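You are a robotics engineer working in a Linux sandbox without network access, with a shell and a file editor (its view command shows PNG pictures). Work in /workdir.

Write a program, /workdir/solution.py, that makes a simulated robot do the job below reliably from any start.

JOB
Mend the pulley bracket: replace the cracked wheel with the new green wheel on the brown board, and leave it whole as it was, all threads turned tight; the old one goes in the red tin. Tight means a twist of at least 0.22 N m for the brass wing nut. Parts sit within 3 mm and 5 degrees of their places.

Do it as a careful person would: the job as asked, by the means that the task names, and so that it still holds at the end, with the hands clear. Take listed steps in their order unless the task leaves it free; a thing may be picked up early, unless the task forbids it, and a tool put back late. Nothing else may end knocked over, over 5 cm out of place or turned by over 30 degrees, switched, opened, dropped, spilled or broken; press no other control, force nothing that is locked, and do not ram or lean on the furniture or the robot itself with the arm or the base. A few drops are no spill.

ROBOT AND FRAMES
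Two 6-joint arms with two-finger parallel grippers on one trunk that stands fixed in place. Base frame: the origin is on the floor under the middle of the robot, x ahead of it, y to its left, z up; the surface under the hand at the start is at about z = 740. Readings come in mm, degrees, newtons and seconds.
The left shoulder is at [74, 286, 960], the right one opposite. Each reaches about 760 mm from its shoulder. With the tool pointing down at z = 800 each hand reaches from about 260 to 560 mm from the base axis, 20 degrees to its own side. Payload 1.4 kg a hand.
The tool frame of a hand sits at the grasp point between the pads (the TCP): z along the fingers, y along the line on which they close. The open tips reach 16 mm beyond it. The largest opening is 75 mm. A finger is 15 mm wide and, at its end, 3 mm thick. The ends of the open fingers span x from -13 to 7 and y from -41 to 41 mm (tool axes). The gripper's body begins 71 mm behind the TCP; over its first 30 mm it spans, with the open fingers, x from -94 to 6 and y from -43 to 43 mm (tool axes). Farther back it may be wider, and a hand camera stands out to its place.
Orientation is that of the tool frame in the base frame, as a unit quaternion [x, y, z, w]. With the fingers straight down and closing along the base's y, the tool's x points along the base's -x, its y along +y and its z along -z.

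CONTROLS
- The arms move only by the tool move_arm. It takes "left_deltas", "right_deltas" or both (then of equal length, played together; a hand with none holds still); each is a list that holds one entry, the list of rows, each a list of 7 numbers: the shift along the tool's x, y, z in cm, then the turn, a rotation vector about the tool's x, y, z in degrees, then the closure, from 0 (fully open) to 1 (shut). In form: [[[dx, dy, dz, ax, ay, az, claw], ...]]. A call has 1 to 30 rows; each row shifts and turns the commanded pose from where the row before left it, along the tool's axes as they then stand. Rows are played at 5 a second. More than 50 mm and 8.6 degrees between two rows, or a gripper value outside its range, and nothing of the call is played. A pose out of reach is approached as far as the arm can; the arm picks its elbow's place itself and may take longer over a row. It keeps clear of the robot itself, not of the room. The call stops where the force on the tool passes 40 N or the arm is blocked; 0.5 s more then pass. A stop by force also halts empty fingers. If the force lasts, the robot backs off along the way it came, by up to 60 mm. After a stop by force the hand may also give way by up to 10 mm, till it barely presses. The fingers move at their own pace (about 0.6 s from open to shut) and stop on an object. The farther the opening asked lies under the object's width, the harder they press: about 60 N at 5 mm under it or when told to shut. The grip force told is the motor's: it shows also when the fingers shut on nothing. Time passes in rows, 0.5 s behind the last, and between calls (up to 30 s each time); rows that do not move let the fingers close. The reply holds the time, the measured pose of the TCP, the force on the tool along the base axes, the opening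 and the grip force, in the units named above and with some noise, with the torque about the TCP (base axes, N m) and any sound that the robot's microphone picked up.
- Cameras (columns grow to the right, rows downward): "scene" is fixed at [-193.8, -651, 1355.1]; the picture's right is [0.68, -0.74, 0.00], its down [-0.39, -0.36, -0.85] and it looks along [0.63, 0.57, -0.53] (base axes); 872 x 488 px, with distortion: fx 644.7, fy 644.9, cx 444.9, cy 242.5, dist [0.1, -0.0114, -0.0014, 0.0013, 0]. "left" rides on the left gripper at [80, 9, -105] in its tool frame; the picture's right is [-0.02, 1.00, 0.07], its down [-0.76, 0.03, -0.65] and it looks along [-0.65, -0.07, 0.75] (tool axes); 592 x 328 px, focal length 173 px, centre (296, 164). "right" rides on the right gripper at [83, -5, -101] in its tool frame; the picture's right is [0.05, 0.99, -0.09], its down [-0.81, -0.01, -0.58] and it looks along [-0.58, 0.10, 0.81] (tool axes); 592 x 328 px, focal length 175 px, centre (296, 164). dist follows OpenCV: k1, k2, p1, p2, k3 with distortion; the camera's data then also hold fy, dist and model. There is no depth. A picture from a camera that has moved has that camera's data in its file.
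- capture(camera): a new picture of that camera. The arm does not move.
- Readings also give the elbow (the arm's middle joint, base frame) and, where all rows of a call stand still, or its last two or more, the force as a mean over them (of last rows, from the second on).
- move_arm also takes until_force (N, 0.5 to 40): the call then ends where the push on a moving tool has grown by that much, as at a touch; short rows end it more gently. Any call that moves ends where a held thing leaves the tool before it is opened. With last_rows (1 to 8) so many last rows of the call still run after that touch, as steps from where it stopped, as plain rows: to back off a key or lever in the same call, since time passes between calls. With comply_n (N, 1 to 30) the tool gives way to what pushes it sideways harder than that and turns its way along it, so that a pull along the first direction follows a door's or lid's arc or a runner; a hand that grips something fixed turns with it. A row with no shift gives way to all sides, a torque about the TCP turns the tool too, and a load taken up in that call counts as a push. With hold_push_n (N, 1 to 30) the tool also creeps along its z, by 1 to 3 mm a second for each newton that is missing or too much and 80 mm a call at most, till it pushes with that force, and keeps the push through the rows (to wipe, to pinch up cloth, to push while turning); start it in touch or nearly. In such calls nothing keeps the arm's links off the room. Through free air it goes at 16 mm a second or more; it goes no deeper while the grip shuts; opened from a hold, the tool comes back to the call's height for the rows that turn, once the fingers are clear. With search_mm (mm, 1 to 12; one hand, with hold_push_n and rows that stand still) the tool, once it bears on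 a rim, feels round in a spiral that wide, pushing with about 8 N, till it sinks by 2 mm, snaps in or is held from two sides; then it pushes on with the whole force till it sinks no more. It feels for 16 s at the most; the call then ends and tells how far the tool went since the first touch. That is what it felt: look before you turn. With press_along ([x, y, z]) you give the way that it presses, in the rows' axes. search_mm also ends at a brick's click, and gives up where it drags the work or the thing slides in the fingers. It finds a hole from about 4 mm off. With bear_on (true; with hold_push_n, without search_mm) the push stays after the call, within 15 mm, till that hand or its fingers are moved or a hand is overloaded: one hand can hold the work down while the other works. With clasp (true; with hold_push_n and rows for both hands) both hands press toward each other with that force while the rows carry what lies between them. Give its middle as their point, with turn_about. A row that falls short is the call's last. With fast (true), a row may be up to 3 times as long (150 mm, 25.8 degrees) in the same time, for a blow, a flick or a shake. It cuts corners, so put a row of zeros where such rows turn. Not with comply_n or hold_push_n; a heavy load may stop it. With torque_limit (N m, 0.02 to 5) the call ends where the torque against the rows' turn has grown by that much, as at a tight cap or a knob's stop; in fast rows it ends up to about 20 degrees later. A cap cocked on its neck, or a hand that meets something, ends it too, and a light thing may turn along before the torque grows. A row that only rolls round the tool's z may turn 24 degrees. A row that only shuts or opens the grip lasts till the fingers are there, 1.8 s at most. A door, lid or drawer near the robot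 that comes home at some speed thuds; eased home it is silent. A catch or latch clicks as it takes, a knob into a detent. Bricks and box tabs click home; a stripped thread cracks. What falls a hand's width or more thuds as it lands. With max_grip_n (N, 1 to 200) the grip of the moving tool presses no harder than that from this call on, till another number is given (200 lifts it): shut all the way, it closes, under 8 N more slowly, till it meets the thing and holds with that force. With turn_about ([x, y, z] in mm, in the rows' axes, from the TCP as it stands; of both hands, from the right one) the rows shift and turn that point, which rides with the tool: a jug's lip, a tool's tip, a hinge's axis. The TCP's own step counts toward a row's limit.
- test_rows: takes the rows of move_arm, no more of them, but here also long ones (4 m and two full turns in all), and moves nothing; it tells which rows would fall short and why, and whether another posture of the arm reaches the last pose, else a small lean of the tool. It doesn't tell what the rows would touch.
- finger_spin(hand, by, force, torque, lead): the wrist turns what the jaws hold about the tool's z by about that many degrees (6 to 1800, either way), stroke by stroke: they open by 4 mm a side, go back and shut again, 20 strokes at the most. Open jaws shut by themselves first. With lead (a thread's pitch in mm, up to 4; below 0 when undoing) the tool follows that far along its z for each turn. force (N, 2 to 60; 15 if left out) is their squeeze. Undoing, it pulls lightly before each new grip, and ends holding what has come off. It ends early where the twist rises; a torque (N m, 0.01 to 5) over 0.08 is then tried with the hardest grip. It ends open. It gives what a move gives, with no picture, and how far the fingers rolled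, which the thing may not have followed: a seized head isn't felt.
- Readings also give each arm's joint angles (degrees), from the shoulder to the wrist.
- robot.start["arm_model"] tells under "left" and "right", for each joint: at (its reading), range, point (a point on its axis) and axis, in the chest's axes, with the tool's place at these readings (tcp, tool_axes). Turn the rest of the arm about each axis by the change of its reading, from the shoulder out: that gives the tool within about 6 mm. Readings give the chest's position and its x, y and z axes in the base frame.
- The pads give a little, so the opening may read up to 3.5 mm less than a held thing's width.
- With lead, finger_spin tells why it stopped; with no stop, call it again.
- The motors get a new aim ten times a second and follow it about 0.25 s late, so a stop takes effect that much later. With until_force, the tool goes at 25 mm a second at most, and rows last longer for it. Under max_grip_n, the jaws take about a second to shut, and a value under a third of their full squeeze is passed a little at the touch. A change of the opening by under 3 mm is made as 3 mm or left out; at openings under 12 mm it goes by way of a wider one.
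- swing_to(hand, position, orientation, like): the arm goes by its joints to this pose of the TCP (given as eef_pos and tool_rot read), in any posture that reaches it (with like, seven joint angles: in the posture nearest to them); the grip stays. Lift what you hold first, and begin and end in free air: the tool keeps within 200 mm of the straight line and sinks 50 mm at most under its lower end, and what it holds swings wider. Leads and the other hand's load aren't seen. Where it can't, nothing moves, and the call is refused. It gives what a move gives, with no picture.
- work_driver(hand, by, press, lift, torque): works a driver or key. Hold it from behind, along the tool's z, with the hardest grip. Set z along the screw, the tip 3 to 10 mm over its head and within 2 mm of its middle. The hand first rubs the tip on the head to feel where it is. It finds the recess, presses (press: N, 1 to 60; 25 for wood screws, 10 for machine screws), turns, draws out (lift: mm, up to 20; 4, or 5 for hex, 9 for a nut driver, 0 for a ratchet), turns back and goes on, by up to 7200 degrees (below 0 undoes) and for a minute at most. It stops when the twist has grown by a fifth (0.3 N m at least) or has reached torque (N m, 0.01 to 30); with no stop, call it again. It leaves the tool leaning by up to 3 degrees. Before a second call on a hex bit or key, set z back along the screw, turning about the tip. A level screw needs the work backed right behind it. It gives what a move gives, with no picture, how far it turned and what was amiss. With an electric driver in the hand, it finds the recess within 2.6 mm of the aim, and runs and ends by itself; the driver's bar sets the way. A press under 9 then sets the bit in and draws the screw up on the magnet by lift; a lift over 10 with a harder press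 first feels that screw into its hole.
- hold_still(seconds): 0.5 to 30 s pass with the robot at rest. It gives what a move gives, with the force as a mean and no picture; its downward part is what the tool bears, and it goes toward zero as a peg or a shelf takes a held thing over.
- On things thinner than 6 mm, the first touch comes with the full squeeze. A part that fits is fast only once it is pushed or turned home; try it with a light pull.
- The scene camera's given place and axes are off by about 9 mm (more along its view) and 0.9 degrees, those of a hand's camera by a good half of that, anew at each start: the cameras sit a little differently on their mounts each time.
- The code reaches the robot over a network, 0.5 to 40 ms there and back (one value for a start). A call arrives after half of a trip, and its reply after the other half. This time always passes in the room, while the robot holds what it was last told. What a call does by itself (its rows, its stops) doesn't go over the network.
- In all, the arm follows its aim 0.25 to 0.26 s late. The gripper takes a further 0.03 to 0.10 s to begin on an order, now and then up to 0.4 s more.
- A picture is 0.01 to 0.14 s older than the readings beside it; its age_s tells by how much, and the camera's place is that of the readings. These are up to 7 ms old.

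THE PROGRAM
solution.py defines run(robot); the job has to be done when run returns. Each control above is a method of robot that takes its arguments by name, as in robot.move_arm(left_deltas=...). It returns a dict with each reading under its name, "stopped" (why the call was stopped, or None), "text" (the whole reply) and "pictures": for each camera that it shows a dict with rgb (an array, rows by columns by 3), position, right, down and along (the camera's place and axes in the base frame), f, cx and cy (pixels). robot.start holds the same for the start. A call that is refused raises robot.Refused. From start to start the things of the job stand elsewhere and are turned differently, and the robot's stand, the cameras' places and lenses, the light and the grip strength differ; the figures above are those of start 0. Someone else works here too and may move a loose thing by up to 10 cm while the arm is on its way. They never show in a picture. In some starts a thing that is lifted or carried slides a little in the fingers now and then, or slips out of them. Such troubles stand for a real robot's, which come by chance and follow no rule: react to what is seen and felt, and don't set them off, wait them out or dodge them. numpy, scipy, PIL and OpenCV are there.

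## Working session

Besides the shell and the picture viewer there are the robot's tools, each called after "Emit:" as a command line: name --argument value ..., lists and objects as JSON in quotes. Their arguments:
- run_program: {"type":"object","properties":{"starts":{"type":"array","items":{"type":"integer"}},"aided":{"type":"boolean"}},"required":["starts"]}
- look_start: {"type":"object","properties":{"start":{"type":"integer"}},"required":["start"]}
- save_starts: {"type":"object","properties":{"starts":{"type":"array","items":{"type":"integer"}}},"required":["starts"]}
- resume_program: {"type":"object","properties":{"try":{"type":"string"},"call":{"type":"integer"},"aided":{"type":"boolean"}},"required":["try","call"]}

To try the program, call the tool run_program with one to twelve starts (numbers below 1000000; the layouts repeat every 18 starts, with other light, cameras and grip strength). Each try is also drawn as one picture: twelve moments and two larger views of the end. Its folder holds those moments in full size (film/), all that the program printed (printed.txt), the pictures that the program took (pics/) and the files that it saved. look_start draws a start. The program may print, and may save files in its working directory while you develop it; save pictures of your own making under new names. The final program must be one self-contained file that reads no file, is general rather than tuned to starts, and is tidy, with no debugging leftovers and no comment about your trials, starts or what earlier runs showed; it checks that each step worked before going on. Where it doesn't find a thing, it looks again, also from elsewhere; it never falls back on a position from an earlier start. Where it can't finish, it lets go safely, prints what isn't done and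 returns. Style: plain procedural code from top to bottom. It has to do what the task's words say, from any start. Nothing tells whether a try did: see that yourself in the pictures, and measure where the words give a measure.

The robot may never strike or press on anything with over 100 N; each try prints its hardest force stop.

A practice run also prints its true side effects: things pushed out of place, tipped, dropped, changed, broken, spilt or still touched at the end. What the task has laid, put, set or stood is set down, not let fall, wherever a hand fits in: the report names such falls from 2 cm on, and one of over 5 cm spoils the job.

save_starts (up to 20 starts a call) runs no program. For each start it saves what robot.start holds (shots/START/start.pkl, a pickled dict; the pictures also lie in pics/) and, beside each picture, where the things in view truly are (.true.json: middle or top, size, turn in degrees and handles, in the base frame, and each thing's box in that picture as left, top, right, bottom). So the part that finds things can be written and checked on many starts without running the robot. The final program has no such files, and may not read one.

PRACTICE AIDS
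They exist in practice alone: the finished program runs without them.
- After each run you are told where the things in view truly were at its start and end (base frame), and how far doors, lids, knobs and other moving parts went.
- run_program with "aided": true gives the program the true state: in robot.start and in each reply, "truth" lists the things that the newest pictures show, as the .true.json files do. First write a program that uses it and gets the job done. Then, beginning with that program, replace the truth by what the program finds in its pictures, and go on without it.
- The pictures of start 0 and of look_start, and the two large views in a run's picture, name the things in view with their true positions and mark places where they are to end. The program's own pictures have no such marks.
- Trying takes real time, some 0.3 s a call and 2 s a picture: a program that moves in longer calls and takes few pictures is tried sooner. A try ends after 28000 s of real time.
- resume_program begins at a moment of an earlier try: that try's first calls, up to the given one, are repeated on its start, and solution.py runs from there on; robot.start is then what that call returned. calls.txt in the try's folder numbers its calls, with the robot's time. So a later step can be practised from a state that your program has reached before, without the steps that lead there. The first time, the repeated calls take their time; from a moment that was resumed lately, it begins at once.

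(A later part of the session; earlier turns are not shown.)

```bash
cd /workdir; cat dev/src/e_parts* dev/src/f_handle*
```

```text
# ---------------------------------------------------------------- where the parts are

def in_tin(place):
    tin = parts["tin"]
    return tin["at"] == "board" and np.all(np.abs(apply(inverse(tin["pose"]), place)[:2]) < TIN_INSIDE)


def floor_at(place, rim=0.0):
    """Height of the board, or beside it of the table."""
    on_board = (place[0] > BOARD_X[0] - rim) & (place[0] < BOARD_X[1] + rim)
    return TABLE * np.logical_not(on_board & (abs(place[1]) < BOARD_Y + rim))


def lowest(kind, pose):
    return apply(pose, CORNERS[kind])[:, 2].min()


def things_beside(*names):
    """The bracket and all known parts but the named ones."""
    return [("bracket", np.eye(4))] + [(part["kind"], pose_of(name)) for name, part in parts.items()
                                       if name not in names and part["at"] != "lost"]


def fit_part(views, name, pose, slack, about=None, reaches=(4, 2.5, 2)):
    """Fit one part to the views; the slack counts along and about the axes of 'about'."""
    about = shift(*pose[:3, 3]) if about is None else about
    inner = inverse(about) @ pose
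    found, share, count = fit_edges(views, [(parts[name]["kind"], inner)], about,
                                    np.array(slack, float), things_beside(name, "tin"), reaches)
    return found @ inner, share, count


def refit(view, name, pose, slack, about=None):
    """Like fit_part; a nut's thin wings are also tried a little turned."""
    yaws = range(-12, 13, 6) if parts[name]["kind"] == "nut" else [0]
    return max((fit_part([view], name, pose @ upright(0, 0, 0, yaw), slack, about) for yaw in yaws),
               key=merit)


def lying_slack(name, way):
    """How far off a part may be; if it lies flat on the board, only along the board."""
    kind, pose = parts[name]["kind"], parts[name]["pose"]
    flat = floor_at(pose[:3, 3], -8) == 0 and abs(lowest(kind, pose)) < 0.5
    if flat or parts[name]["at"] == "bracket":
        return way, way, 0.05, 0.1, 0.1, 3 * way
    return way, way, 1, 3, 3, 3 * way


def see(view, name):
    """Refit a part that lies loose. False if it is no longer there."""
    part = parts[name]
    pose, share, count = refit(view, name, part["pose"], lying_slack(name, 3))
    note("see", name, "%.2f %d" % (share, count), told(name, pose))  #DEV
    if not view["sure"] or share < (0.3 if part["kind"] == "cap" else 0.55) or count < 8:
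        return False
    part["pose"] = pose
    return True


def colour_mask(view, colour):
    """Pixels of a colour, judged against the brown of the board; pale ones only on the board."""
    shades = np.log(cv2.GaussianBlur(view["rgb"], (0, 0), 0.8) + 8)
    pixels = np.dstack(np.indices(view["hidden"].shape)[::-1])
    on_board = floor_at(on_level(view, pixels, 0).T).reshape(view["hidden"].shape) == 0
    board = shades[on_board & (view["hidden"] == 0)]
    brown = np.median(board, axis=0) if len(board) else np.log([170, 120, 95])
    red, green, blue = np.moveaxis(shades - brown, 2, 0)
    cream = (2 * green - red - blue > 0.18) & (np.abs(red - green + 0.2) < 0.17) & on_board
    return {"green": green_mask(view),
            "red": (red - green > 0.35) & (green - blue < 0.25),
            "brass": (green - blue > 0.32) & (red - green > -0.15),
            "black": (red + 2.5 * (red - blue) < -1.2) & (red < -0.35) & (red - green > -0.4),
            "cream": cv2.morphologyEx(cream.astype(np.uint8), cv2.MORPH_OPEN, np.ones((7, 7))) > 0,
            "steel": (red - blue < -0.25) & (red > -0.2) & (green < blue) & on_board}[colour]


def patches(view, name):
    """The largest patches that have the part's colour and belong to nothing known.

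    A patch tells how far it spans in each direction, and where something may cut it short."""
    kind, back = parts[name]["kind"], inverse(view["pose"])
    hulls = [(other, apply(back @ pose, body["corners"]))
             for other, pose in things_beside(name, "tin") for body in SHAPES[other][other == "bracket":]]
    alike = [hull for other, hull in hulls if other in LOOKS_LIKE[parts[name]["colour"]]]
    unseen = np.pad(view["hidden"][1:-1, 1:-1], 1, constant_values=1)
    mask = colour_mask(view, parts[name]["colour"]) & (unseen | silhouette(view, alike, 1) == 0)
    mask = cv2.morphologyEx(mask.astype(np.uint8), cv2.MORPH_CLOSE, np.ones((5, 5)))
    cut = cv2.dilate(unseen | silhouette(view, [hull for _, hull in hulls], 1), np.ones((5, 5)))
    rims = cv2.findContours(mask, cv2.RETR_EXTERNAL, cv2.CHAIN_APPROX_NONE)[0]
    rims = [rim[:, 0] for rim in sorted(rims, key=cv2.contourArea) if cv2.contourArea(rim) > 25]
    return [{"view": view, "spans": (rim @ COMPASS).max(axis=0),
             "place": on_level(view, rim.mean(axis=0), CORNERS[kind][:, 2].mean())[0],
             "cut": cut[rim[:, 1], rim[:, 0]][(rim @ COMPASS).argmax(axis=0)] > 0}
            for rim in rims[:-7:-1]]


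def fit_patches(seen, kind, start, freedom):
    """The pose at which a part's shape spans its patches, and by how many pixels it is off."""
    middle = shift(*CORNERS[kind].mean(axis=0))

    def pose_at(change):
        return displaced(start @ middle, change @ np.eye(6)[freedom]) @ inverse(middle)

    def misfit(change):
        corners = apply(pose_at(change), CORNERS[kind])
        over = np.array([(pixels_of(patch["view"], corners) @ COMPASS).max(axis=0) - patch["spans"]
                         for patch in seen])
        return np.where([patch["cut"] for patch in seen] & (over > 0), 0.1 * over, over).ravel()

    result = least_squares(misfit, np.ones(len(freedom)), loss="soft_l1", max_nfev=15)
    return pose_at(result.x), np.abs(result.fun).mean()


def flat_guesses(seen, kind, place):
    """Poses that suit the patches, for each way in which a part can lie on the flat."""
    guesses = []
    for tipped, rolled in WAYS_TO_LIE.get(kind, [(0, 0)]):
        for yaw in range(0, 360, 40):
            pose = frame(turn("ZYZ", [yaw, tipped, rolled]), place)
            pose = shift(z=floor_at(place) - lowest(kind, pose)) @ pose
            guesses.append(fit_patches(seen, kind, pose, [0, 1, 5]))
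    return guesses


def make_out(views, name, place):
    """The pose of a part that shows near a place in the views, however it lies, and its fit."""
    kind, seen, fits, leaning = parts[name]["kind"], [], [], []
    for view in views:
        seen += [patch for patch in patches(view, name)
                 if length(patch["place"] - place) < CORNERS[kind].max() + 15][:1]
    if seen:
        fits = [fit_part(views, name, pose, (2, 2, 0.05, 0.1, 0.1, 8), shift(*place))
                for pose, _ in flat_guesses(seen, kind, place)]
        leaning = [fit_patches(seen, kind, frame(rotation, place), range(6))[0]
                   for rotation in Rotation.create_group("I").as_matrix()]
    state["dbg"] = len(fits), fits  #DEV
    if kind == "bar":
        leaning = [upright(x, 0, z, yaw) for x in range(-72, 30, 12) for z in (5, 25)
                   for yaw in (-6, 0, 6)]
    for pose in leaning:
        if kind in WAYS_TO_LIE or tilt(pose) < 90:
            pose, share, count = fit_part(views, name, pose, (5, 5, 5, 8, 8, 8), shift(*place),
                                          reaches=(12, 8, 5, 3, 2))
            fits.append((pose, share - LEANING_DOUBT[kind], count))
    return max(fits, key=merit, default=(None, 0, 0))


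def look_from(x, y, z):
    """A view by the hand on that side, from as near to the place as it gets; None if unsure."""
    hand = "left" if y > 0 else "right"
    for back in range(0, 200, 40):
        lean = least_lean(hand, [((x - back, y, z), 0)], LEANS[:12])
        if lean is not None:
            pose = hand_pose((x - back, y, z), 0, *lean)
            if wrist_gap(hand, pose) < 60:
                go_home(OTHER[hand])
            travel({hand: pose})
            view = look(hand)
            return view if view["sure"] else None
    return None


def examine(name, place):
    """Look at a place from three sides. True if the part is made out there."""
    views = [look_from(place[0], place[1] + aside, CLEAR + 10) for aside in (-90, 0, 90)]
    pose, share, count = make_out(list(filter(None, views)), name, place)
    note("examine", name, place.round(), "%.2f %d" % (share, count), told(name, pose) if count else "")  #DEV
    if share < 0.62 or count < 25:
        return False
    parts[name].update(at="board", pose=pose)
    return True


def search(name):
    """Look over the board for a part, first where it was last."""
    kind, last = parts[name]["kind"], parts[name]["pose"][:3, 3] * [1, 1, 0]
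    parts[name]["at"], tried = "lost", []
    if kind == "bar" and examine(name, last):
        return
    stations = [(x, side * y, 0) for x in (-70, -150, 10) for y in (310, 190, 60) for side in (1, -1)]
    for x, y, _ in sorted(stations, key=lambda station: length(last - [50, 0, 0] - station)):
        view = look_from(x, y, 125)
        near = [patch for patch in patches(view, name)
                if length(patch["place"] - [x, y, 0]) < 200] if view else []
        for patch in sorted(near, key=lambda patch: length(patch["place"] - last)):
            pose, off = min(flat_guesses([patch], kind, patch["place"]), key=lambda fit: fit[1])
            place = apply(pose, CORNERS[kind].mean(axis=0))
            note("patch", name, place.round(), off)  #DEV
            if off < 2 + CORNERS[kind].max() / 12 and all(length(place - old) > 20 for old in tried):
                if examine(name, place):
                    return
                tried.append(place)
    raise Failed(f"the {name} was not found")


def see_load(view):
    """Correct the grip where the part in the fingers has slid."""
    arm = arms[view["hand"]]
    hand = view["pose"] @ inverse(arm["mount"])
    about = upright(*hand[:3, 3], heading(hand[:, 1]) - 90)
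    kept = fit_part([view], arm["load"], hand @ arm["grip"], [0.01] * 6, about, reaches=(2,))
    slid = max((fit_part([view], arm["load"], shift(z=-sunk) @ hand @ arm["grip"],
                         (0.7, 0.5, 4, 1, 3, 2), about) for sunk in (0, 4, 8)), key=merit)
    note("load", arm["load"], "%.2f %d %.2f" % (kept[1], kept[2], slid[1]), difference(slid[0], kept[0]).round(1), told(arm["load"], kept[0]))  #DEV
    if slid[1] > max(kept[1] + 0.3, 0.55):
        arm["grip"] = inverse(hand) @ slid[0]


def count_turn(nut, by):
    nut["pose"] = nut["pose"] @ upright(0, 0, PITCH * by / 360, by)
    nut["pose"][2, 3] = np.clip(nut["pose"][2, 3], NUT_SEAT, THREAD_TOP)


def see_nut(hand):
    """Check the counted turns of a nut against its picture. Gives the heading of its wings."""
    name, view = hand + " nut", look(hand, learn=False)
    fits = [fit_part([view], name, upright(0, SIDE[hand] * STUD_Y, z, yaw), (0.3, 0.3, 3, 0.5, 0.5, 15))
            for z in np.linspace(NUT_SEAT, THREAD_TOP, 3) for yaw in range(0, 180, 6)]
    pose, share, _ = max(fits, key=merit)
    note("nut", "%.2f" % share, told(name, pose), parts[name]["pose"][2, 3], heading(parts[name]["pose"][:, 0]))  #DEV
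    if share < 0.5:
        raise Failed(f"the {name} is not seen on its stud")
    nut = parts[name]
    count_turn(nut, wrap(heading(pose[:, 0]) - heading(nut["pose"][:, 0]), 180))
    nut["pose"][2, 3] = np.clip(nut["pose"][2, 3], pose[2, 3] - 2.5, pose[2, 3] + 2.5)
    return heading(pose[:, 1])


# ---------------------------------------------------------------- taking and placing parts

def work_heading(hand, place):
    return float(np.clip(bearing_to(hand, place), -45, 45))


def tipped(name):
    return name != "bar" and tilt(parts[name]["pose"]) > 5


def grasp_of(name):
    """Which grasp suits a part; a nut on its side is taken by the tips of its wings."""
    kind, pose = parts[name]["kind"], parts[name]["pose"]
    return "wings" if kind == "nut" and abs(pose[2, 0]) > abs(pose[2, 1]) + 0.4 else kind


def grasp_headings(hand, name):
    """Headings from which a hand can close on a part, the handiest first."""
    grasp, pose = grasp_of(name), parts[name]["pose"]
    straight = -90 * SIDE[hand] if grasp == "bar" else work_heading(hand, pose[:3, 3])
    if grasp in ("cap", "wheel") and parts[name]["at"] == "bracket":
        return [0 if grasp == "cap" else straight]
    if grasp in ("cap", "wheel") and not 5 < tilt(pose) < 175:
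        return [straight + swing for swing in (0, -30, 30, -60, 60, -90, 90)]
    across = {"nut": pose[:3, 0], "bar": pose[:3, 0], "wings": pose[:3, 1]}
    swing = wrap(heading(across.get(grasp, np.cross(pose[:3, 2], [0, 0, 1]))) + 90 - straight, 180)
    return [straight + swing, straight + swing - 180 * np.sign(swing)][:1 + (grasp != "bar")]


def distance(body, points):
    return (points @ body["planes"][:, :3].T + body["planes"][:, 3]).max(axis=-1).min()


def room(hand, name, pose):
    """Roughly how much room a hand at this pose has to spare towards all things but the part."""
    hulls = gripper_hulls(GRASPS[grasp_of(name)][2])
    hulls.append(apply(arms[hand]["mount"], box((-15, 15), (-15, 15), (-25, 5))))
    gaps = [wrist_gap(hand, pose)]
    for piece, margin in zip(map(solid, hulls), (1, 1, 1, 1, 6, 6)):
        for kind, place in things_beside(name):
            gaps.append(distance(piece, apply(inverse(pose) @ place, CORNERS[kind])) - margin)
            points = apply(inverse(place) @ pose, piece["ends"])
            gaps += [distance(body, points) - margin for body in SHAPES[kind]]
    return min(gaps)


def choose_pose(hand, name, options):
    """The first pose in reach that has room, else the one with most; None if none is in reach."""
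    rooms = []
    for pose in options:
        if in_reach(hand, pose) and in_reach(hand, shift(z=CLEAR - pose[2, 3]) @ pose):
            rooms.append((room(hand, name, pose), pose))
            if rooms[-1][0] > 0:
                break
    note("choose", hand, name, len(rooms), [(round(float(r), 1), int(heading(p[:, 1]) - 90), int(np.degrees(np.arcsin(-p[2, 0])))) for r, p in sorted(rooms, key=lambda r: r[0])[-1:]])  #DEV
    return max(rooms, key=lambda pair: pair[0], default=(0, None))[1]


def grasp_pose(hand, name, goal):
    """How the hand takes a part so that it can also bring it to the goal; None if it cannot.

    A tipped part is taken as nearly from its top as can be, so as to stand it up."""
    kind, pose = parts[name]["kind"], parts[name]["pose"]
    inner = [0, SIDE[hand] * BAR_GRASP_Y * (kind == "bar"), GRASPS[grasp_of(name)][0]]
    place, yaws, options = apply(pose, inner), grasp_headings(hand, name), []
    place[2] = max(place[2], floor_at(place, 15) + TIP)
    if tipped(name):
        for slant in (0, 8, 16):
            poses = [hand_pose(place, yaw, lean, slant) for yaw in yaws for lean in RIGHTING_LEANS]
            options += sorted(poses, key=lambda option: option[:, 2] @ pose[:, 2])
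        return choose_pose(hand, name, options)
    for yaw in yaws:
        there = yaw if kind == "bar" else work_heading(hand, goal) - HUB_FLAT * (kind == "nut")
        stations = [((*place[:2], CLEAR), yaw), ((goal[0], goal[1] + inner[1], CLEAR), there)]
        lean = least_lean(hand, stations, BAR_LEANS if kind == "bar" else LEANS)
        if lean is not None:
            options.append(hand_pose(place, yaw, *lean))
    return choose_pose(hand, name, options)


def reach_for(hands, name, goal):
    """Bring the open fingers round a part, looking on the way whether it is still there."""
    part = parts[name]
    if len(hands) == 1:
        go_home(OTHER[hands[0]])
    poses = {hand: grasp_pose(hand, name, goal) for hand in hands}
    if any(pose is None for pose in poses.values()):
        raise Failed(f"the {name} is out of reach")
    holds = {hand: inverse(part["pose"]) @ pose for hand, pose in poses.items()}
    for hand in hands:
        arms[hand]["gap"] = GRASPS[grasp_of(name)][2]
    for height in (26, 0):
        travel(raised(poses, height))
        views = [look(hand) for hand in hands]
        if part["at"] != "bracket" and not all([see(view, name) for view in views]):
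            part["at"] = "lost"
            raise Failed(f"the {name} is no longer where it was")
        poses = {hand: part["pose"] @ hold for hand, hold in holds.items()}
        settle(raised(poses, height), 1.6 if height else 1.1)
    if grasp_of(name) == "wings":
        push(poses, -5, 3, step=1.3)
    return poses


def grip(hands, name, squeeze):
    """Shut the fingers on a part; they open again if they do not find its width."""
    _, width, opening = GRASPS[grasp_of(name)]
    set_fingers(hands, 0, squeeze)
    if any(abs(arms[hand]["opening"] + 1 - width) > 3.5 for hand in hands):
        set_fingers(hands, opening)
        if parts[name]["at"] == "board":
            parts[name]["at"] = "lost"
        raise Failed(f"the fingers missed the {name}")


def close_on(hands, name):
    """Grip the part between the fingers and note how it sits there."""
    part = parts[name]
    grip(hands, name, 40)
    for hand in hands:
        view = look(hand, learn=False)
        seen = view["pose"] @ inverse(arms[hand]["mount"])
        pose, share, _ = refit(view, name, part["pose"], lying_slack(name, 2), shift(*seen[:3, 3]))
        arms[hand]["grip"] = inverse(seen) @ (pose if share > 0.55 else part["pose"])
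        note("grip", name, arms[hand]["opening"], "%.2f" % share, told(name, pose), (pose[:3, 3] - seen[:3, 3]).round(1))  #DEV
    for hand in hands:
        arms[hand]["load"] = name
    part["at"] = "hand"


def let_go(name, pose, at):
    hands = holders(name)
    if hands:
        set_fingers(hands, GRASPS[grasp_of(name)][2])
    for hand in hands:
        arms[hand]["load"] = None
    parts[name].update(at=at, pose=pose)


def slipped(name):
    """The hands that should hold a part but have shut on nothing."""
    return [hand for hand in holders(name) if arms[hand]["opening"] < GRASPS[grasp_of(name)][1] - 6]


def check_hold(name):
    if slipped(name):
        raise Failed(f"the {name} slipped out of the fingers")


def carrying_poses(name, place, yaw=None):
    """Poses of the hands at which the part that they hold stands upright at the place."""
    poses = {}
    for hand in holders(name):
        loose = inverse(arms[hand]["grip"])
        wanted = work_heading(hand, place) if yaw is None else yaw
        spin = 0 if name == "bar" else wanted + 90 - heading(loose[:, 1])
        poses[hand] = upright(*place, spin) @ loose
    return poses


def carry(name, place, yaw=None):
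    """Bring a held part over a place in free air, and true it up by eye."""
    travel(raised(carrying_poses(name, place, yaw), 10))
    for rise in (10, 0):
        check_hold(name)
        for hand in holders(name):
            see_load(look(hand))
        poses = carrying_poses(name, place, yaw)
        if rise:
            move(poses, speed=50)
        settle(poses, 0.5)
    return poses


def resting_place(name, hand):
    """Where on the board a part is kept while it is off the bracket."""
    x, y = RESTING_PLACES[parts[name]["kind"]]
    return x, SIDE[hand] * y, 0


def righting_poses(name, place):
    """The pose of the hand at which the tipped part that it holds stands most nearly upright."""
    hand, = holders(name)
    grip, options = arms[hand]["grip"], []
    for swing in (0, -45, 45, -90, 90):
        for lean in RIGHTING_LEANS:
            pose = hand_pose((0, 0, 0), bearing_to(hand, place) + swing, lean)
            height = max(-lowest(parts[name]["kind"], pose @ grip), TIP)
            options.append(shift(*place) @ shift(z=height) @ pose)
    pose = choose_pose(hand, name, sorted(options, key=lambda option: round(tilt(option @ grip))))
    if pose is None:
        raise Failed(f"the {name} cannot be stood up")
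    return {hand: pose}


def lay(name, place, yaw=None):
    """Set a held part down, feeling for the surface."""
    righted = tipped(name)
    poses = righting_poses(name, place) if righted else carrying_poses(name, place, yaw)
    travel(raised(poses, 14))
    check_hold(name)
    for hand in poses:
        look(hand)
    note("lay", name, told(name, pose_of(name)))  #DEV
    move(raised(poses, 5), speed=50)
    poses, met = push(raised(poses, 5), -14, 3.5, step=2)
    check_hold(name)
    if len(met) < len(poses):
        raise Failed(f"the {name} did not come to rest")
    rest = pose_of(name)
    move(raised(poses, 1))
    let_go(name, upright(*rest[:2, 3], place[2], heading(rest[:, 0])), "board")
    move(raised(poses, 35))
    if righted or not any(see(look(hand), name) for hand in poses):
        search(name)


def stow(name, hand):
    """Bring a loose part to its resting place; if it lies tipped, stand it up grip by grip."""
    place = resting_place(name, hand)
    for _ in range(6):
        if not tipped(name) and length(parts[name]["pose"][:3, 3] - place) < 20:
            return
        taker = OTHER[hand] if grasp_pose(hand, name, place) is None else hand
        reach_for([taker], name, place)
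        close_on([taker], name)
        lay(name, place)
    raise Failed(f"the {name} would not stand")


def fetch(name, hand, goal):
    """Get a part upright into this hand, if need be by way of its resting place."""
    if tipped(name) or grasp_pose(hand, name, goal) is None:
        stow(name, hand)
    poses = reach_for([hand], name, goal)
    close_on([hand], name)
    return poses


def thread_on(name, y, top, seat, yaw=None):
    """Lower a held part over the pin that ends at the height top, down to its seat."""
    aside = [(0, 0), (0, 0)] + [r * turn("z", a)[:2, 0] for r in (1.5, 3) for a in range(0, 360, 60)]
    for dx, dy in aside:
        start = carry(name, (dx, y + dy, top + 3), yaw)
        poses, _ = push(start, seat - top - 6, 7)
        check_hold(name)
        heights = [(where(hand) @ arms[hand]["grip"] @ shift(y=poses[hand][1, 3] - y))[2, 3]
                   for hand in poses]
        note("thread", name, dx, dy, np.round(heights, 1), told(name, pose_of(name)))  #DEV
        if max(heights) < seat + 2.5:
            return poses
        move(start, speed=50)
    raise Failed(f"the {name} would not go on")
```

```bash
cd /workdir; cat dev/src/g_job*; cat dev/x3.py; cat dev/x1.py; cat dev/build.sh; cat dev/lr
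```

```text
# ---------------------------------------------------------------- caps

def hold_down(hand):
    """Press the shut fingertips on the middle of the keeper bar, clear of the other wrist."""
    places = [(0, SIDE[hand] * y, NUT_SEAT + TIP) for y in range(-15, 50, 5)]
    poses = [hand_pose(place, 0 if lean == 15 else bearing_to(hand, place), lean)
             for place in places for lean in (15, *range(35, 59, 2))]
    pose = next((pose for pose in poses
                 if in_reach(hand, shift(z=55) @ pose) and wrist_gap(hand, pose) > 0), None)
    if pose is None:
        raise Failed("the bracket cannot be held down")
    arms[hand]["gap"] = 0
    for height in (20, 4):
        travel(raised({hand: pose}, height))
        look(hand)
    settle(raised({hand: pose}, 4), 1.2)
    pose = push(raised({hand: pose}, 2), -6, 3, step=2)[0][hand]
    for force in range(8, 45, 4):
        glide({hand: loaded_aim(hand, pose, force)}, speed=50)
        strain = length(difference(arms[hand]["aim"], arms[hand]["read"])[3:])
        if arms[hand]["force"][2] > 21 or strain > 17:
            break
    st(hand, "hold", force)  #DEV
    if arms[hand]["force"][2] < 10:
        raise Failed("the bracket is not held down")
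    return pose


def remove_cap(hand):
    name, place = hand + " cap", resting_place(hand + " cap", hand)
    if parts[name]["at"] != "bracket":
        return stow(name, hand)
    poses = reach_for([hand], name, place)
    resting = {OTHER[hand]: hold_down(OTHER[hand])}
    close_on([hand], name)
    for rise in range(3, 22, 3):
        move(raised(poses, rise))
        st(hand, "pull", rise, truth("line br"))  #DEV
        if where(hand)[2, 3] > poses[hand][2, 3] + 8:
            break
    if arms[hand]["force"][2] < -5:
        move(poses, speed=30)
        let_go(name, parts[name]["pose"], "bracket")
        raise Failed(f"the {name} would not come off")
    move(resting, raised(resting, 20), speed=80)
    go_home(OTHER[hand])
    return lay(name, place)


def fit_cap(hand):
    name, y = hand + " cap", SIDE[hand] * STUD_Y
    on_stud, snaps = parts[name]["at"] == "bracket", state["snaps"]
    poses = fetch(name, hand, (0, y))
    if not on_stud:
        poses = thread_on(name, y, STUD_TOP, CAP_SEAT + 2)
    set_fingers([hand], 0)
    for _ in range(20):
        if state["snaps"] > snaps or arms[hand]["force"][2] > 33:
            break
        poses = raised(poses, -2)
        move(poses)
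        st(hand, "  cap", told(name, pose_of(name)))  #DEV
    poses = {hand: frame(poses[hand][:3, :3], where(hand)[:3, 3] + [0, 0, 2])}
    move(poses)
    let_go(name, shift(0, y, CAP_SEAT), "bracket")
    move(raised(poses, 30))
    pose, share, _ = fit_part([look(hand)], name, shift(0, y, CAP_SEAT), (0.2, 0.2, 4, 0.5, 0.5, 1))
    note("capped", share, told(name, pose))  #DEV
    if state["snaps"] == snaps and (share < 0.6 or pose[2, 3] > CAP_SEAT + 0.7):
        raise Failed(f"the {name} did not snap home")


# ---------------------------------------------------------------- wing nuts

def fork_pose(hand, angle, z):
    """The hand astride its stud, turned by angle from the middle of its roll."""
    middle, outward = arms[hand]["fork"]
    return frame(outward @ hand_pose((0, 0, 0), middle + angle, 15)[:3, :3],
                 (0, SIDE[hand] * STUD_Y, z))


def set_up_fork(hand, sense):
    """Find how the hand must slant to turn about its stud, and true the turn up by eye."""
    arm = arms[hand]
    bearing = bearing_to(hand, (0, SIDE[hand] * STUD_Y))
    for slant in range(16):
        arm["fork"] = bearing + arm["errors"][8], turn("ZYZ", [bearing, -slant, -bearing])
        if all(in_reach(hand, fork_pose(hand, angle, FORK_UP)) for angle in (-SWING, 0, SWING)):
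            break
    note("fork", slant)  #DEV
    arm["gap"], rests = FORK_GAP, []
    for angle in (85 * sense, 0, -85 * sense):
        travel({hand: fork_pose(hand, angle, FORK_UP + 6)}, FORK_UP if rests else CLEAR)
        look(hand)
        rests.append(arm["rest"])
    arm["rest"] = np.mean(rests, axis=0)


def hand_angle(hand):
    return wrap(heading(where(hand)[:, 1]) - 90 - arms[hand]["fork"][0])


def wing_angle(hand):
    return wrap(see_nut(hand) - arms[hand]["fork"][0], 180)


def stroke(hand, wings, by):
    """Straddle the nut and push its wings round from one angle by up to half a turn."""
    nut, sense = parts[hand + " nut"], np.sign(by)
    step = 25.1 if abs(by) > 200 else 10.0
    start = np.clip(wings, -SWING, SWING)
    end = np.clip(wings + by + sense * PLAY[sense], -SWING, SWING)
    by = end - sense * PLAY[sense] - wings
    z = nut["pose"][2, 3] + 12.5
    now = hand_angle(hand)
    path = [(angle, z + 22) for angle in np.linspace(now, start, int(abs(start - now) / 23.5) + 2)[1:]]
    path += [(start, z + 10)]
    path += [(angle, z) for angle in np.linspace(start, end, min(int(abs(end - start) / step) + 2, 27 - len(path)))]
    path += [(end, z), (end - 17 * sense, z + 6), (end - 17 * sense, z + 22)]
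    if not play({hand: [aim_for(hand, fork_pose(hand, *point)) for point in path]}):
        raise Failed(f"the fingers caught on the {hand} nut")
    count_turn(nut, by)
    return by


def spin(hand, wings, by):
    """Turn the free-running nut stroke by stroke; above 0 undoes it."""
    sense = np.sign(by)
    while by * sense > 15:
        wings = wrap(wings + 45 * sense, 180) - 45 * sense
        done = stroke(hand, wings, by)
        wings, by = wings + done, by - done


def reach_round_nut(hand, angles, clear):
    """Lower the fingers round the nut at the first angle. Gives the poses for all the angles."""
    place = apply(parts[hand + " nut"]["pose"], [0, 0, GRASPS["nut"][0]])
    yaws = arms[hand]["fork"][0] + np.array(angles)
    lean = least_lean(hand, [(np.r_[place[:2], clear], yaw) for yaw in yaws[[0, -1]]])
    if lean is None:
        raise Failed(f"the {hand} nut is out of reach")
    turning = [{hand: hand_pose(place, yaw, *lean)} for yaw in yaws]
    move(raised(turning[0], 24), turning[0])
    look(hand)
    settle(turning[0], 1.0)
    return turning


def remove_nut(hand):
    name, place = hand + " nut", resting_place(hand + " nut", hand)
    if parts[name]["at"] != "bracket":
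        return stow(name, hand)
    set_up_fork(hand, 1)
    for _ in range(4):
        wings = wing_angle(hand)
        to_go = 360 * (THREAD_TOP - parts[name]["pose"][2, 3]) / PITCH
        spin(hand, wings, 180 * max(np.ceil(to_go / 180 + 0.5), 2) - wings)
        poses, = reach_round_nut(hand, [wing_angle(hand)], CLEAR)
        close_on([hand], name)
        if not push(poses, 6, 6)[1]:
            move(at_least(poses, CLEAR), speed=60)
            return lay(name, place)
        move(poses)
        let_go(name, parts[name]["pose"], "bracket")
        arms[hand]["gap"] = FORK_GAP
        move(raised(poses, 24))
    raise Failed(f"the {name} would not come off")


def twist(hand):
    """The twist with which the hand turns clockwise, as a mean of several readings."""
    readings = [arms[hand]["torque"][2]]
    for _ in range(3):
        play({hand: [arms[hand]["aim"]]})
        readings.append(arms[hand]["torque"][2])
    return np.mean(readings)


def tighten(hand, wings):
    """Grip the nut's hub and turn it on, as far as the wrist goes. True once it is tight."""
    first = wrap(wings + HUB_FLAT - 15, 180) + 15
    angles = np.arange(first, max(first - 75, -90), -2.0)
    turning = reach_round_nut(hand, angles, FORK_UP - 8)
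    grip([hand], hand + " nut", 200)
    st(hand, "gripped", wings, first, truth("nut"))  #DEV
    play({hand: [aim_for(hand, poses[hand]) for poses in turning[1::2]]}, torque_limit=0.15)
    tight = False
    for index in np.nonzero(angles < hand_angle(hand))[0]:
        move(turning[index])
        st(hand, "  tighten", angles[index], [t[3] for t in truth("nut")])  #DEV
        tight = arms[hand]["torque"][2] > TIGHT and twist(hand) > TIGHT
        if tight:
            break
    eased = turning[np.abs(angles - hand_angle(hand) - 1).argmin()]
    count_turn(parts[hand + " nut"], hand_angle(hand) - first)
    move(eased)
    set_fingers([hand], FORK_GAP)
    move(raised(eased, 24))
    return tight


def fit_nut(hand):
    name, y = hand + " nut", SIDE[hand] * STUD_Y
    if parts[name]["at"] != "bracket":
        fetch(name, hand, (0, y))
        poses = thread_on(name, y, STUD_TOP, THREAD_TOP, bearing_to(hand, (0, y)) - HUB_FLAT)
        let_go(name, upright(0, y, THREAD_TOP, heading(pose_of(name)[:, 0])), "bracket")
        move(at_least(poses, FORK_UP))
    set_up_fork(hand, -1)
    for _ in range(20):
        wings = wing_angle(hand)
        to_go = 360 * (parts[name]["pose"][2, 3] - NUT_SEAT) / PITCH
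        if to_go > 75:
            spin(hand, wings, -min(to_go - 35, 1260))
        elif tighten(hand, wings):
            return
    raise Failed(f"the {name} did not come tight")


# ---------------------------------------------------------------- bar and wheels

def check_small_parts():
    """See that the caps and nuts are still at their resting places, out of the bar's way."""
    for hand in HANDS:
        view = look_from(-110, SIDE[hand] * 165, CLEAR)
        for name in (hand + " cap", hand + " nut"):
            if view and not see(view, name):
                search(name)
            stow(name, hand)


def remove_bar():
    place = resting_place("bar", "left")
    poses = reach_for(HANDS, "bar", place)
    close_on(HANDS, "bar")
    if push(poses, 9, 9)[1]:
        move(poses)
        let_go("bar", parts["bar"]["pose"], "bracket")
        raise Failed("the bar would not lift")
    move(at_least(poses, CLEAR), speed=50)
    lay("bar", place)


def fit_bar():
    reach_for(HANDS, "bar", (0, 0))
    close_on(HANDS, "bar")
    poses = thread_on("bar", 0, STUD_TOP, BAR_SEAT)
    let_go("bar", shift(0, 0, BAR_SEAT), "bracket")
    move(at_least(poses, CLEAR))
    go_home(*HANDS)


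def bin_old_wheel():
    name, tin = "cracked wheel", parts["tin"]
    if not in_tin(parts[name]["pose"][:3, 3]):
        fetch(name, "left", tin["pose"][:3, 3])
    for _ in range(4):
        place = tin["pose"][:3, 3] + [0, 0, TIN_FLOOR]
        straight = work_heading("left", place)
        yaw = straight + np.clip(wrap(heading(tin["pose"][:, 1]) - straight, 180), -25, 25)
        if holders(name):
            travel(carrying_poses(name, place + [0, 0, 40], yaw))
        if not see(look("left"), "tin"):
            search("tin")
        elif not holders(name):
            break
        elif length(tin["pose"][:2, 3] - place[:2]) < 4:
            lay(name, tin["pose"][:3, 3] + [0, 0, TIN_FLOOR], yaw)
    if holders(name) or not in_tin(parts[name]["pose"][:3, 3]):
        raise Failed("the cracked wheel is not in the tin")
    go_home("left")


def fit_new_wheel():
    y = state["axle"]
    far = least_lean("right", [((0, y, CLEAR), work_heading("right", (0, y)))]) is None
    hand = "left" if far else "right"
    fetch("new wheel", hand, (0, y))
    thread_on("new wheel", y, AXLE_TOP, WHEEL_SEAT)
    let_go("new wheel", shift(0, y, WHEEL_SEAT), "bracket")
    go_home(hand)


# ---------------------------------------------------------------- the job

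def add_part(name, kind, colour, at, y, z):
    parts[name] = {"kind": kind, "colour": colour, "at": at, "pose": shift(0, y, z)}


def start_up(robot):
    state.update(robot=robot, snaps=0)
    parts.clear()
    for hand in HANDS:
        arms[hand] = {"gap": FULL_OPENING, "load": None, "rest": np.zeros(6), "sightings": []}
    take_readings(robot.start)
    add_part("bar", "bar", "steel", "bracket", 0, BAR_SEAT)
    for y in AXLES:
        add_part(f"wheel {y}", "wheel", "green", "bracket", y, WHEEL_SEAT)
    for hand in HANDS:
        arms[hand]["aim"] = arms[hand]["read"]
        add_part(hand + " cap", "cap", "black", "bracket", SIDE[hand] * STUD_Y, CAP_SEAT)
        add_part(hand + " nut", "nut", "brass", "bracket", SIDE[hand] * STUD_Y, NUT_SEAT)


def survey():
    """Find the bracket with both hands and tell which wheel is the cracked one."""
    greens = []
    for hand in HANDS:
        find_bracket(hand)
        for place, yaw, lean in (((-60, 140, 100), -45, 12), ((-50, 120, 110), 0, 20)):
            travel({hand: hand_pose(np.multiply(place, [1, SIDE[hand], 1]), SIDE[hand] * yaw, lean)})
            view = look(hand)
            tops = np.array([[(-19, y + along, WHEEL_SEAT + 16) for along in (-8, 0, 8)] for y in AXLES])
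            greens.append(sample(green_mask(view).astype(np.float32), pixels_of(view, tops)).mean(axis=1))
    odd = [y for y, green in zip(AXLES, np.max(greens, axis=0)) if green < 0.5]
    note("greens", np.array(greens).tolist())  #DEV
    if len(odd) != 1:
        raise Failed("the cracked wheel was not made out")
    state["axle"] = odd[0]
    parts["cracked wheel"] = {**parts.pop(f"wheel {odd[0]}"), "colour": "cream"}
    add_part("tin", "tin", "red", "lost", BOARD_Y, 0)
    add_part("new wheel", "wheel", "green", "lost", -BOARD_Y, 0)


STEPS = [("find the bracket", survey),
         ("pull the right cap off", remove_cap, "right"),
         ("pull the left cap off", remove_cap, "left"),
         ("undo the right nut", remove_nut, "right"),
         ("undo the left nut", remove_nut, "left"),
         ("keep the caps and nuts aside", check_small_parts),
         ("lift the keeper bar off", remove_bar),
         ("put the cracked wheel in the tin", bin_old_wheel),
         ("fit the new wheel", fit_new_wheel),
         ("put the keeper bar back", fit_bar),
         ("tighten the right nut", fit_nut, "right"),
         ("tighten the left nut", fit_nut, "left"),
         ("push the right cap on", fit_cap, "right"),
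         ("push the left cap on", fit_cap, "left")]


def give_up_load(name):
    """Set a part down if a hand still holds it; else note that it must be looked for."""
    last = pose_of(name)
    for hand in slipped(name):
        arms[hand]["load"] = None
        move(raised({hand: where(hand)}, 25), speed=60)
    if holders(name):
        attempt(lay, name, resting_place(name, holders(name)[0]))
    if parts[name]["at"] == "hand":
        let_go(name, last, "lost")


def recover():
    """After a mishap: set down what is still held, and take both hands clear."""
    for name, part in parts.items():
        if part["at"] == "hand":
            give_up_load(name)
    move(at_least({hand: where(hand) for hand in HANDS}, CLEAR), speed=60)
    go_home(*HANDS)


def find_lost_parts():
    for name, part in parts.items():
        if part["at"] == "lost":
            search(name)


def attempt(step, *arguments):
    """Run a step. Gives None, or what went wrong."""
    try:
        step(*arguments)
    except (Failed, state["robot"].Refused) as trouble:
        note("!!TROUBLE", trouble)  #DEV
        return trouble
    return None


def run(robot):
    start_up(robot)
    for index, (title, *step) in enumerate(STEPS):
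        note("=====", title)  #DEV
        for _ in range(6):
            trouble = attempt(find_lost_parts) or attempt(*step)
            if trouble is None:
                break
            if index:
                attempt(recover)
        else:
            print(f"Gave up because {trouble}.")
            print("Not done:", ", ".join(title for title, *_ in STEPS[index:]))
            return
        checkpoint()  #DEV
    attempt(go_home, *HANDS)
def st(h,*a):
    A=arms[h]; note(*a,'at',where(h)[:3,3].round(1),'dq',(joints_for(h,A['aim'])-joints_for(h,A['read']))[3:].round(1),'F',A['force'],A['torque'][2],'op',A['opening'])
def told(name,pose):
    k=parts[name]['kind']; key={'new wheel':'green wheel','cracked wheel':'cracked','bar':'keeper','tin':'red tin'}.get(name,k)
    c=apply(pose,[0,0,{'cap':8.5,'nut':10,'bar':4,'wheel':8,'tin':15}[k]]); s='%s y%.0f t%.0f'%(pose[:3,3].round(1),heading(pose[:,0]),tilt(pose))
    T=truth(key)
    if T:
        t=min(T,key=lambda t:length(t[:3]-c)); s+=' err %s %.0f T%d'%((c-t[:3]).round(1),wrap(heading(pose[:,0])-t[3]+90*(k=='tin'),180)*(k in('nut','bar','tin')),t[4])
    return s
_row_to=row_to; _lay=lay
def row_to(hand,aim):
    d=state.get('drop')
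    if d and hand in d['hands']:
        p=to_board(hand,joints_for(hand,aim),arms[hand]['errors'])[:3,3]
        if length(p[:2]-d['from'][hand][:2])>d['at']: arms[hand]['gap']=d['gap']
    return _row_to(hand,aim)
def drop(name,place,one=False):
    poses=carrying_poses(name,place); hands=list(poses); rng=state['rng']
    D=length((poses[hands[0]]-where(hands[0]))[:2,3]); f=rng.uniform(0.02,0.98); hs=hands[:1] if one else hands
    state['drop']={'hands':hs,'from':{h:where(h)[:3,3] for h in hands},'at':f*D,'gap':GRASPS[parts[name]['kind']][1]+5}
    try: travel(at_least(poses,CLEAR))
    except Failed as e: note('cut',e)
    state['drop']=None
    if one: move(raised({h:where(h) for h in hs},15))
    set_fingers(hs,0,40)
    note('DROP',name,f,truth({'new wheel':'green wheel','cracked wheel':'cracked','bar':'keeper'}.get(name,parts[name]['kind'])))
    raise Failed('dropped')
def again(name,hand,k):
    state.setdefault('rng',np.random.default_rng(int(abs(np.prod(state['robot'].start['left_eef_pos'])))))
    if (name,k) not in state:
        fetch(name,hand,(0,SIDE[hand]*155)); state[name,k]=1
        travel(carrying_poses(name,(0,SIDE[hand]*155,84))); drop(name,resting_place(name,hand))
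    stow(name,hand); note('STOWED',name,told(name,pose_of(name)))
STEPS=STEPS[:1]+sum(([s]+[('again',again,s[2]+' '+s[1].__name__[-3:],s[2],k) for k in range(2)] for s in STEPS[1:5]),[])
def st(h,*a):
    A=arms[h]; note(*a,'at',where(h)[:3,3].round(1),'dq',(joints_for(h,A['aim'])-joints_for(h,A['read']))[3:].round(1),'F',A['force'],A['torque'][2],'op',A['opening'])
def told(name,pose):
    k=parts[name]['kind']; key={'new wheel':'green wheel','cracked wheel':'cracked','bar':'keeper','tin':'red tin'}.get(name,k)
    c=apply(pose,[0,0,{'cap':8.5,'nut':10,'bar':4,'wheel':8,'tin':15}[k]]); s='%s y%.0f t%.0f'%(pose[:3,3].round(1),heading(pose[:,0]),tilt(pose))
    T=truth(key)
    if T:
        t=min(T,key=lambda t:length(t[:3]-c)); s+=' err %s %.0f T%d'%((c-t[:3]).round(1),wrap(heading(pose[:,0])-t[3]+90*(k=='tin'),180)*(k in('nut','bar','tin')),t[4])
    return s
#!/bin/bash
# build.sh [experiment.py] -> dev build with recorder;  build.sh final -> clean build
cd /workdir
if [ "$1" = final ]; then cat dev/src/*.py | grep -v '#DEV' > solution.py
else cat dev/src/*.py $1 dev/devkit.py > solution.py; fi
python3 -c "import solution"
#!/bin/bash
# lr RUN from to : recovery-related log lines
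awk -F'[][ ]' -v a=${2:-0} -v b=${3:-99999} '$2>=a && $2<=b' /workdir/runs/$1/log.txt | grep -a -E "${4:-DROP|TROUBLE|>>|examine|choose|\] see|\] grip |\] lay|STOWED|patch}" | grep -a -v 'TROUBLE dropped\|heard: pop\|heard: thud' | sed -E 's/array//g; s/ +/ /g; s/\[ /[/g; s/^\[([0-9]+) [0-9]+s\]/\1/; s/; the commanded pose.*//; s/right /r/g; s/left /l/g' | cut -c1-${W:-130}
```

```bash
cd /workdir; ls runs | tail -8; W=170 dev/lr 020_start44 300 365 '.' | head -70
```

```text
019_start63
019_start65
020_start38
020_start40
020_start42
020_start44
020_start47
020_start48
301 look r0.99 601 [0.07 -0.35 -0.73 -0.03 0.12 -0.04]
301 see rnut 0.91 35 [-119.9 -134.9 0. ] y128 t0 err [0.3 -0.2 0. ] -1 T0
301 CHECKPOINT 301
301 ===== again
301 choose rrnut 1 [(2.5, 37, 15)]
302 choose rrnut 1 [(2.5, 37, 15)]
304 look r0.99 607 [0.15 0.51 0.54 0.06 -0.04 0.12]
304 see rnut 0.92 36 [-120.1 -135.1 0. ] y128 t0 err [0.1 -0.4 0. ] -0 T0
306 look r0.99 628 [-0.21 0.04 0.19 -0.05 0. 0.01]
306 see rnut 0.91 41 [-119.8 -134.8 0. ] y128 t0 err [0.4 -0.1 0. ] -1 T0
308 look r0.99 622 [0.12 -0.52 -0.21 -0.06 -0.03 -0.03]
308 grip rnut 14.80 0.84 [-119.8 -135. 0. ] y128 t0 err [0.4 0.7 0. ] -0 T0 [0.1 0.3 -10.2]
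311 DROP rnut 0.27 [([-24.7, -149. , 16. , 148.4, 0. ]), ([-1. , 155.2, 41. , 0.4, 0. ])]
316 look r0.96 935 [0.33 -0.71 -1.08 0. 0.16 -0.19]
316 patch rnut [-12. -138. 8.] 0.12
318 look r0.97 915 [0.37 1.32 0.6 0.41 -0.07 0.31]
320 look r0.96 999 [-0.09 -1.59 -0.12 -0.14 0.06 -0.31]
322 look r0.96 1101 [-0.47 -0.08 -0.62 -0.08 -0.14 0.14]
322 examine rnut [-12. -138. 8.] 0.85 128 [-23.2 -148.3 5.5] y150 t2 err [1.3 0.4 -0.5] 1 T0
322 choose rrnut 1 [(-9.2, 59, 15)]
323 choose rrnut 1 [(-9.2, 59, 15)]
325 look r0.96 504 [-0.01 1.89 1.63 0. 0.02 0.11]
325 see rnut 0.92 33 [-23.2 -147.9 5.7] y148 t2 err [1.3 0.8 -0.3] -0 T0
330 look r0.96 484 [1.4 1.51 6.79 0.43 -0.67 -0.05]
330 see rnut 0.93 34 [-23.5 -147.8 5.7] y148 t3 err [1. 0.7 -0.3] -1 T0
330 !!TROUBLE something lay under the fingers
332 choose rrnut 1 [(-9.0, 57, 15)]
333 choose rrnut 1 [(-9.0, 57, 15)]
335 look r0.96 477 [-2.12 -1.35 -6.75 -0.29 0.43 -0.05]
335 see rnut 0.95 40 [-23.7 -147.8 5.6] y149 t1 err [0.9 0.9 -0.4] 0 T0
340 look r0.95 486 [0.64 1.7 6.98 0.26 -0.88 -0. ]
340 see rnut 0.93 43 [-24.1 -147.8 5.7] y151 t2 err [-0.2 1. -0.3] 2 T0
340 !!TROUBLE something lay under the fingers
342 choose rrnut 1 [(-9.0, 60, 15)]
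343 choose rrnut 1 [(-9.0, 60, 15)]
344 >> stopped in row 9 (rhand): the force on the tool passed its limit at 42 N (the readings are from after the stop)
344 !!TROUBLE a move was cut short
346 choose rrnut 1 [(-9.0, 60, 15)]
347 choose rrnut 1 [(-9.0, 60, 15)]
349 look r0.81 432 [-1.08 -0.95 -5.74 -0.16 0.33 -0.01]
349 see rnut 0.84 39 [-24.6 -147.2 5.8] y152 t2 err [-0.7 1.6 -0.2] 3 T0
354 look r0.96 508 [1.31 0.99 5.98 0.32 -0.36 0.03]
354 see rnut 0.94 36 [-24.3 -148.3 5.8] y149 t0 err [-0.6 0.7 -0.2] 0 T0
354 !!TROUBLE something lay under the fingers
356 choose rrnut 1 [(-8.8, 58, 15)]
357 choose rrnut 1 [(-8.8, 58, 15)]
358 >> stopped in row 9 (rhand): the force on the tool passed its limit at 46 N (the readings are from after the stop)
358 !!TROUBLE a move was cut short
360 real 720.55 cpu 54.81
```

```bash
cd /workdir; cat dev/devkit.py; cat dev/rv.py; cat dev/tr.py
```

```text
# ======== DEV
import pickle as _pk, time as _time, traceback as _tb, zlib as _zl
np.set_printoptions(precision=2, suppress=True, linewidth=220)
REC = []; _LOG = []; VIEWS = []
def note(*a, view=None, pose=None):
    r = state.get("robot")
    _LOG.append("[%d %.0fs] " % (getattr(r, "n", 0), getattr(r, "t", 0)) + " ".join(("%.2f" % x if isinstance(x, float) else str(x)) for x in a))
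    if view is not None and pose is not None:
        VIEWS.append((r.n, pose, fixed_things(), np.packbits(view["hidden"])))
def truth(name, k=None):
    W = state["robot"].W; out = []
    for t in state["robot"].truth or []:
        if name in t["name"] and "foot_top_z" in t:
            out.append(np.r_[apply(inverse(W), t["centre"]), wrap(t["yaw"] + 90 - heading(W[:, 0])), t["tilt"]].round(1))
    return sorted(out, key=lambda o: o[1])
def checkpoint():
    r = state["robot"]
    r.marks[r.n] = _pk.dumps((arms, parts, {k: v for k, v in state.items() if k != "robot"}, r.W)); note("CHECKPOINT", r.n)
class Recorder:
    def __init__(s, robot):
        s.r = robot; s.start = robot.start; s.Refused = robot.Refused; s.n = 0; s.t = 0; s.marks = {}; s.W = None
        s.truth = robot.start.get("truth"); REC.append(("start", {}, dict(robot.start)))
        if s.truth and not robot.start.get("time_s", 1):
            g = lambda n: [t for t in s.truth if t["name"] == n and "centre" in t]
            c = sorted([np.array(t["centre"]) for t in g("thread cap")], key=lambda c: c[1]); o = (c[0] + c[1]) / 2
            s.W = upright(o[0], o[1], g("cracked wheel")[0]["centre"][2] - 14, heading(c[1] - c[0]) - 90)
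    def __getattr__(s, name):
        def call(**kw):
            r = getattr(s.r, name)(**kw); s.n += 1; s.t = r.get("time_s", s.t); s.truth = r.get("truth", s.truth); s.last = r
            REC.append((name, kw, dict(r)))
            odd = [l for l in r["text"].split("\n") if not l.startswith(("left_", "right_", "chest", "time_s", "head", "taken", "left joints", "right joints", "right_mean", "left_mean")) and "stops so far" not in l]
            if odd: note("   >>", " | ".join(odd)[:260])
            return r
        return call
def restore(folder, n):
    a, p, s, W = _pk.loads(_pk.load(open(folder + "/marks.pkl", "rb"))[n])
    arms.update(a); parts.update(p); state.update(s); state["robot"].W = W; state["robot"].n = n
_run = run
def run(robot):
    r = Recorder(robot); state["robot"] = r; t0 = _time.time()
    try:
        _run(r)
    except Exception:
        note(_tb.format_exc()); print(_tb.format_exc()[-600:])
    note("real", _time.time() - t0, "cpu", _time.process_time())
    open("log.txt", "w").write("\n".join(_LOG) + "\n")
    for _, _, rep in REC:
        rep["pictures"] = {c: {k: v for k, v in p.items() if k != "rgb"} for c, p in rep.get("pictures", {}).items()}
    _pk.dump((REC, VIEWS), open("rec.pkl", "wb")); _pk.dump(r.marks, open("marks.pkl", "wb"))
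"""helpers to load recorded runs.  CLI: rv.py RUN scale cols box|- n1 n2 ... (call numbers; overlay unless n has 'r' suffix)"""
import sys,glob,pickle; sys.path.insert(0,'/workdir')
import solution as S
from solution import *
def load(run):
    d=sorted(glob.glob(f'/workdir/runs/{run}*'))[0]; R,V=pickle.load(open(d+'/rec.pkl','rb'))
    files=sorted([f for f in glob.glob(d+'/pics/*.png') if int(f.split('/')[-1].split('_')[0])>0],key=lambda f:int(f.split('/')[-1].split('_')[0]))
    caps=[i for i,r in enumerate(R) if r[0]=='capture']; base=len(open(d+'/calls.txt').read().strip().split('\n'))-(len(R)-1)
    pics={}
    for i,f in zip(caps,files[len(files)-len(caps):]):
        c=R[i][1]['camera']; pics[i+base]=(c,R[i][2]['pictures'][c],f)
    return dict(dir=d,R={i+base:r for i,r in enumerate(R)},V={v[0]:v[1:] for v in V},pics=pics)
def view_of(L,n):
    c,p,f=L['pics'][n]; v=make_view({**p,'rgb':cv2.imread(f)[...,::-1]}); v['hand']=c
    if n in L['V']:
        v['pose'],v['things'],h=L['V'][n]; v['hidden']=np.unpackbits(h).reshape(v['hidden'].shape)
    return v
def overlay(v,things,sc):
    im=cv2.resize(v['rgb'][...,::-1].astype('u1'),None,fx=sc,fy=sc,interpolation=cv2.INTER_CUBIC)
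    if things:
        P,_,_=outline_points(v,things)
        for u in project(v,P): cv2.circle(im,tuple(np.round((u+.5)*sc-.5).astype(int).tolist()),1,(255,0,0),-1)
    return im
def sheet(ims,cols,out='/workdir/tmp/v.png'):
    ims=[cv2.resize(i,ims[0].shape[1::-1]) for i in ims]
    while len(ims)%cols: ims.append(ims[0]*0)
    cv2.imwrite(out,np.vstack([np.hstack(ims[i:i+cols]) for i in range(0,len(ims),cols)]))
def crop(im,box,sc,label):
    if box: im=im[int(box[1]*sc):int(box[3]*sc),int(box[0]*sc):int(box[2]*sc)].copy()
    cv2.putText(im,str(label),(3,16),0,0.6,(0,255,255),2); return im
def bracket_frame(L,n):
    """true board frame at call n, from the truth of the parts that stay on the bracket (mean over nearby calls)"""
    W0=pickle.loads(list(pickle.load(open(L['dir']+'/marks.pkl','rb')).values())[0])[3] if 'W' not in L else L['W']; L['W']=W0
    A=[];B=[]
    for i in range(max(n-2,min(L['R'])),min(n+3,max(L['R']))):
        for t in L['R'][i][2].get('truth',[]):
            if 'foot_top_z' not in t: continue
            c=apply(inverse(W0),t['centre'])
            if abs(c[0])<6 and t['name'] in('green wheel','washing line bracket','cracked wheel','brass wing nut') and c[2]<50 and abs(c[1])<170 and not('wheel' in t['name'] and c[2]>16):
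                y=min((0,-155,155)+AXLES,key=lambda y:abs(y-c[1])); A.append(y); B.append(c[:2]-[0,y])
    A=np.array(A);B=np.array(B); k=np.polyfit(A,B[:,0],1) if np.ptp(A)>100 else (0,B[:,0].mean())
    return W0@upright(k[1],B[:,1].mean(),0,-np.degrees(k[0])*0.5)
def true_parts(L,n,name):
    W=bracket_frame(L,n)
    return [(apply(inverse(W),t['centre']),wrap(t['yaw']+90-heading(W[:,0])),t['tilt']) for t in L['R'][n][2].get('truth',[]) if name in t['name'] and 'foot_top_z' in t]
if __name__=='__main__':
    L=load(sys.argv[1]); sc=float(sys.argv[2]); box=None if sys.argv[4]=='-' else list(map(int,sys.argv[4].split(','))); ims=[]
    for a in sys.argv[5:]:
        v=view_of(L,int(a.rstrip('r'))); ims.append(crop(overlay(v,None if a[-1]=='r' else v.get('things'),sc),box,sc,a))
    sheet(ims,int(sys.argv[3]))
"""tr.py RUN a b name... : per call truth (board frame at start) of named things + hand readings"""
import sys,pickle; sys.path.insert(0,'/workdir'); sys.path.insert(0,'/workdir/dev')
from rv import *
L=load(sys.argv[1]); M=pickle.load(open(L['dir']+'/marks.pkl','rb')); W=pickle.loads(list(M.values())[0])[3]
for i in range(int(sys.argv[2]),int(sys.argv[3])+1):
    n,kw,r=L['R'][i]; s='%d '%i
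    if n=='capture': continue
    for h in HANDS:
        if h+'_deltas' in kw: s+='%s%d %s F%s T%.2f op%.0f '%(h[0],len(kw[h+'_deltas'][0]),apply(inverse(W),r[h+'_eef_pos']).round().astype(int),np.round(r[h+'_wrist_force']).astype(int),r[h+'_ft_torque'][2],r[h+'_opening'])
    for name in sys.argv[4:]:
        sg={'+':1,'-':-1}.get(name[-1],0); name=name.rstrip('+-')
        for t in r.get('truth',[]):
            if name in t['name'] and 'foot_top_z' in t and apply(inverse(W),t['centre'])[1]*sg>=0: s+='| %s y%.0f t%d '%(apply(inverse(W),t['centre']).round().astype(int),wrap(t['yaw']+90-heading(W[:,0])),t['tilt'])
    print(' '.join(s.split()).replace('[ ','['))
```

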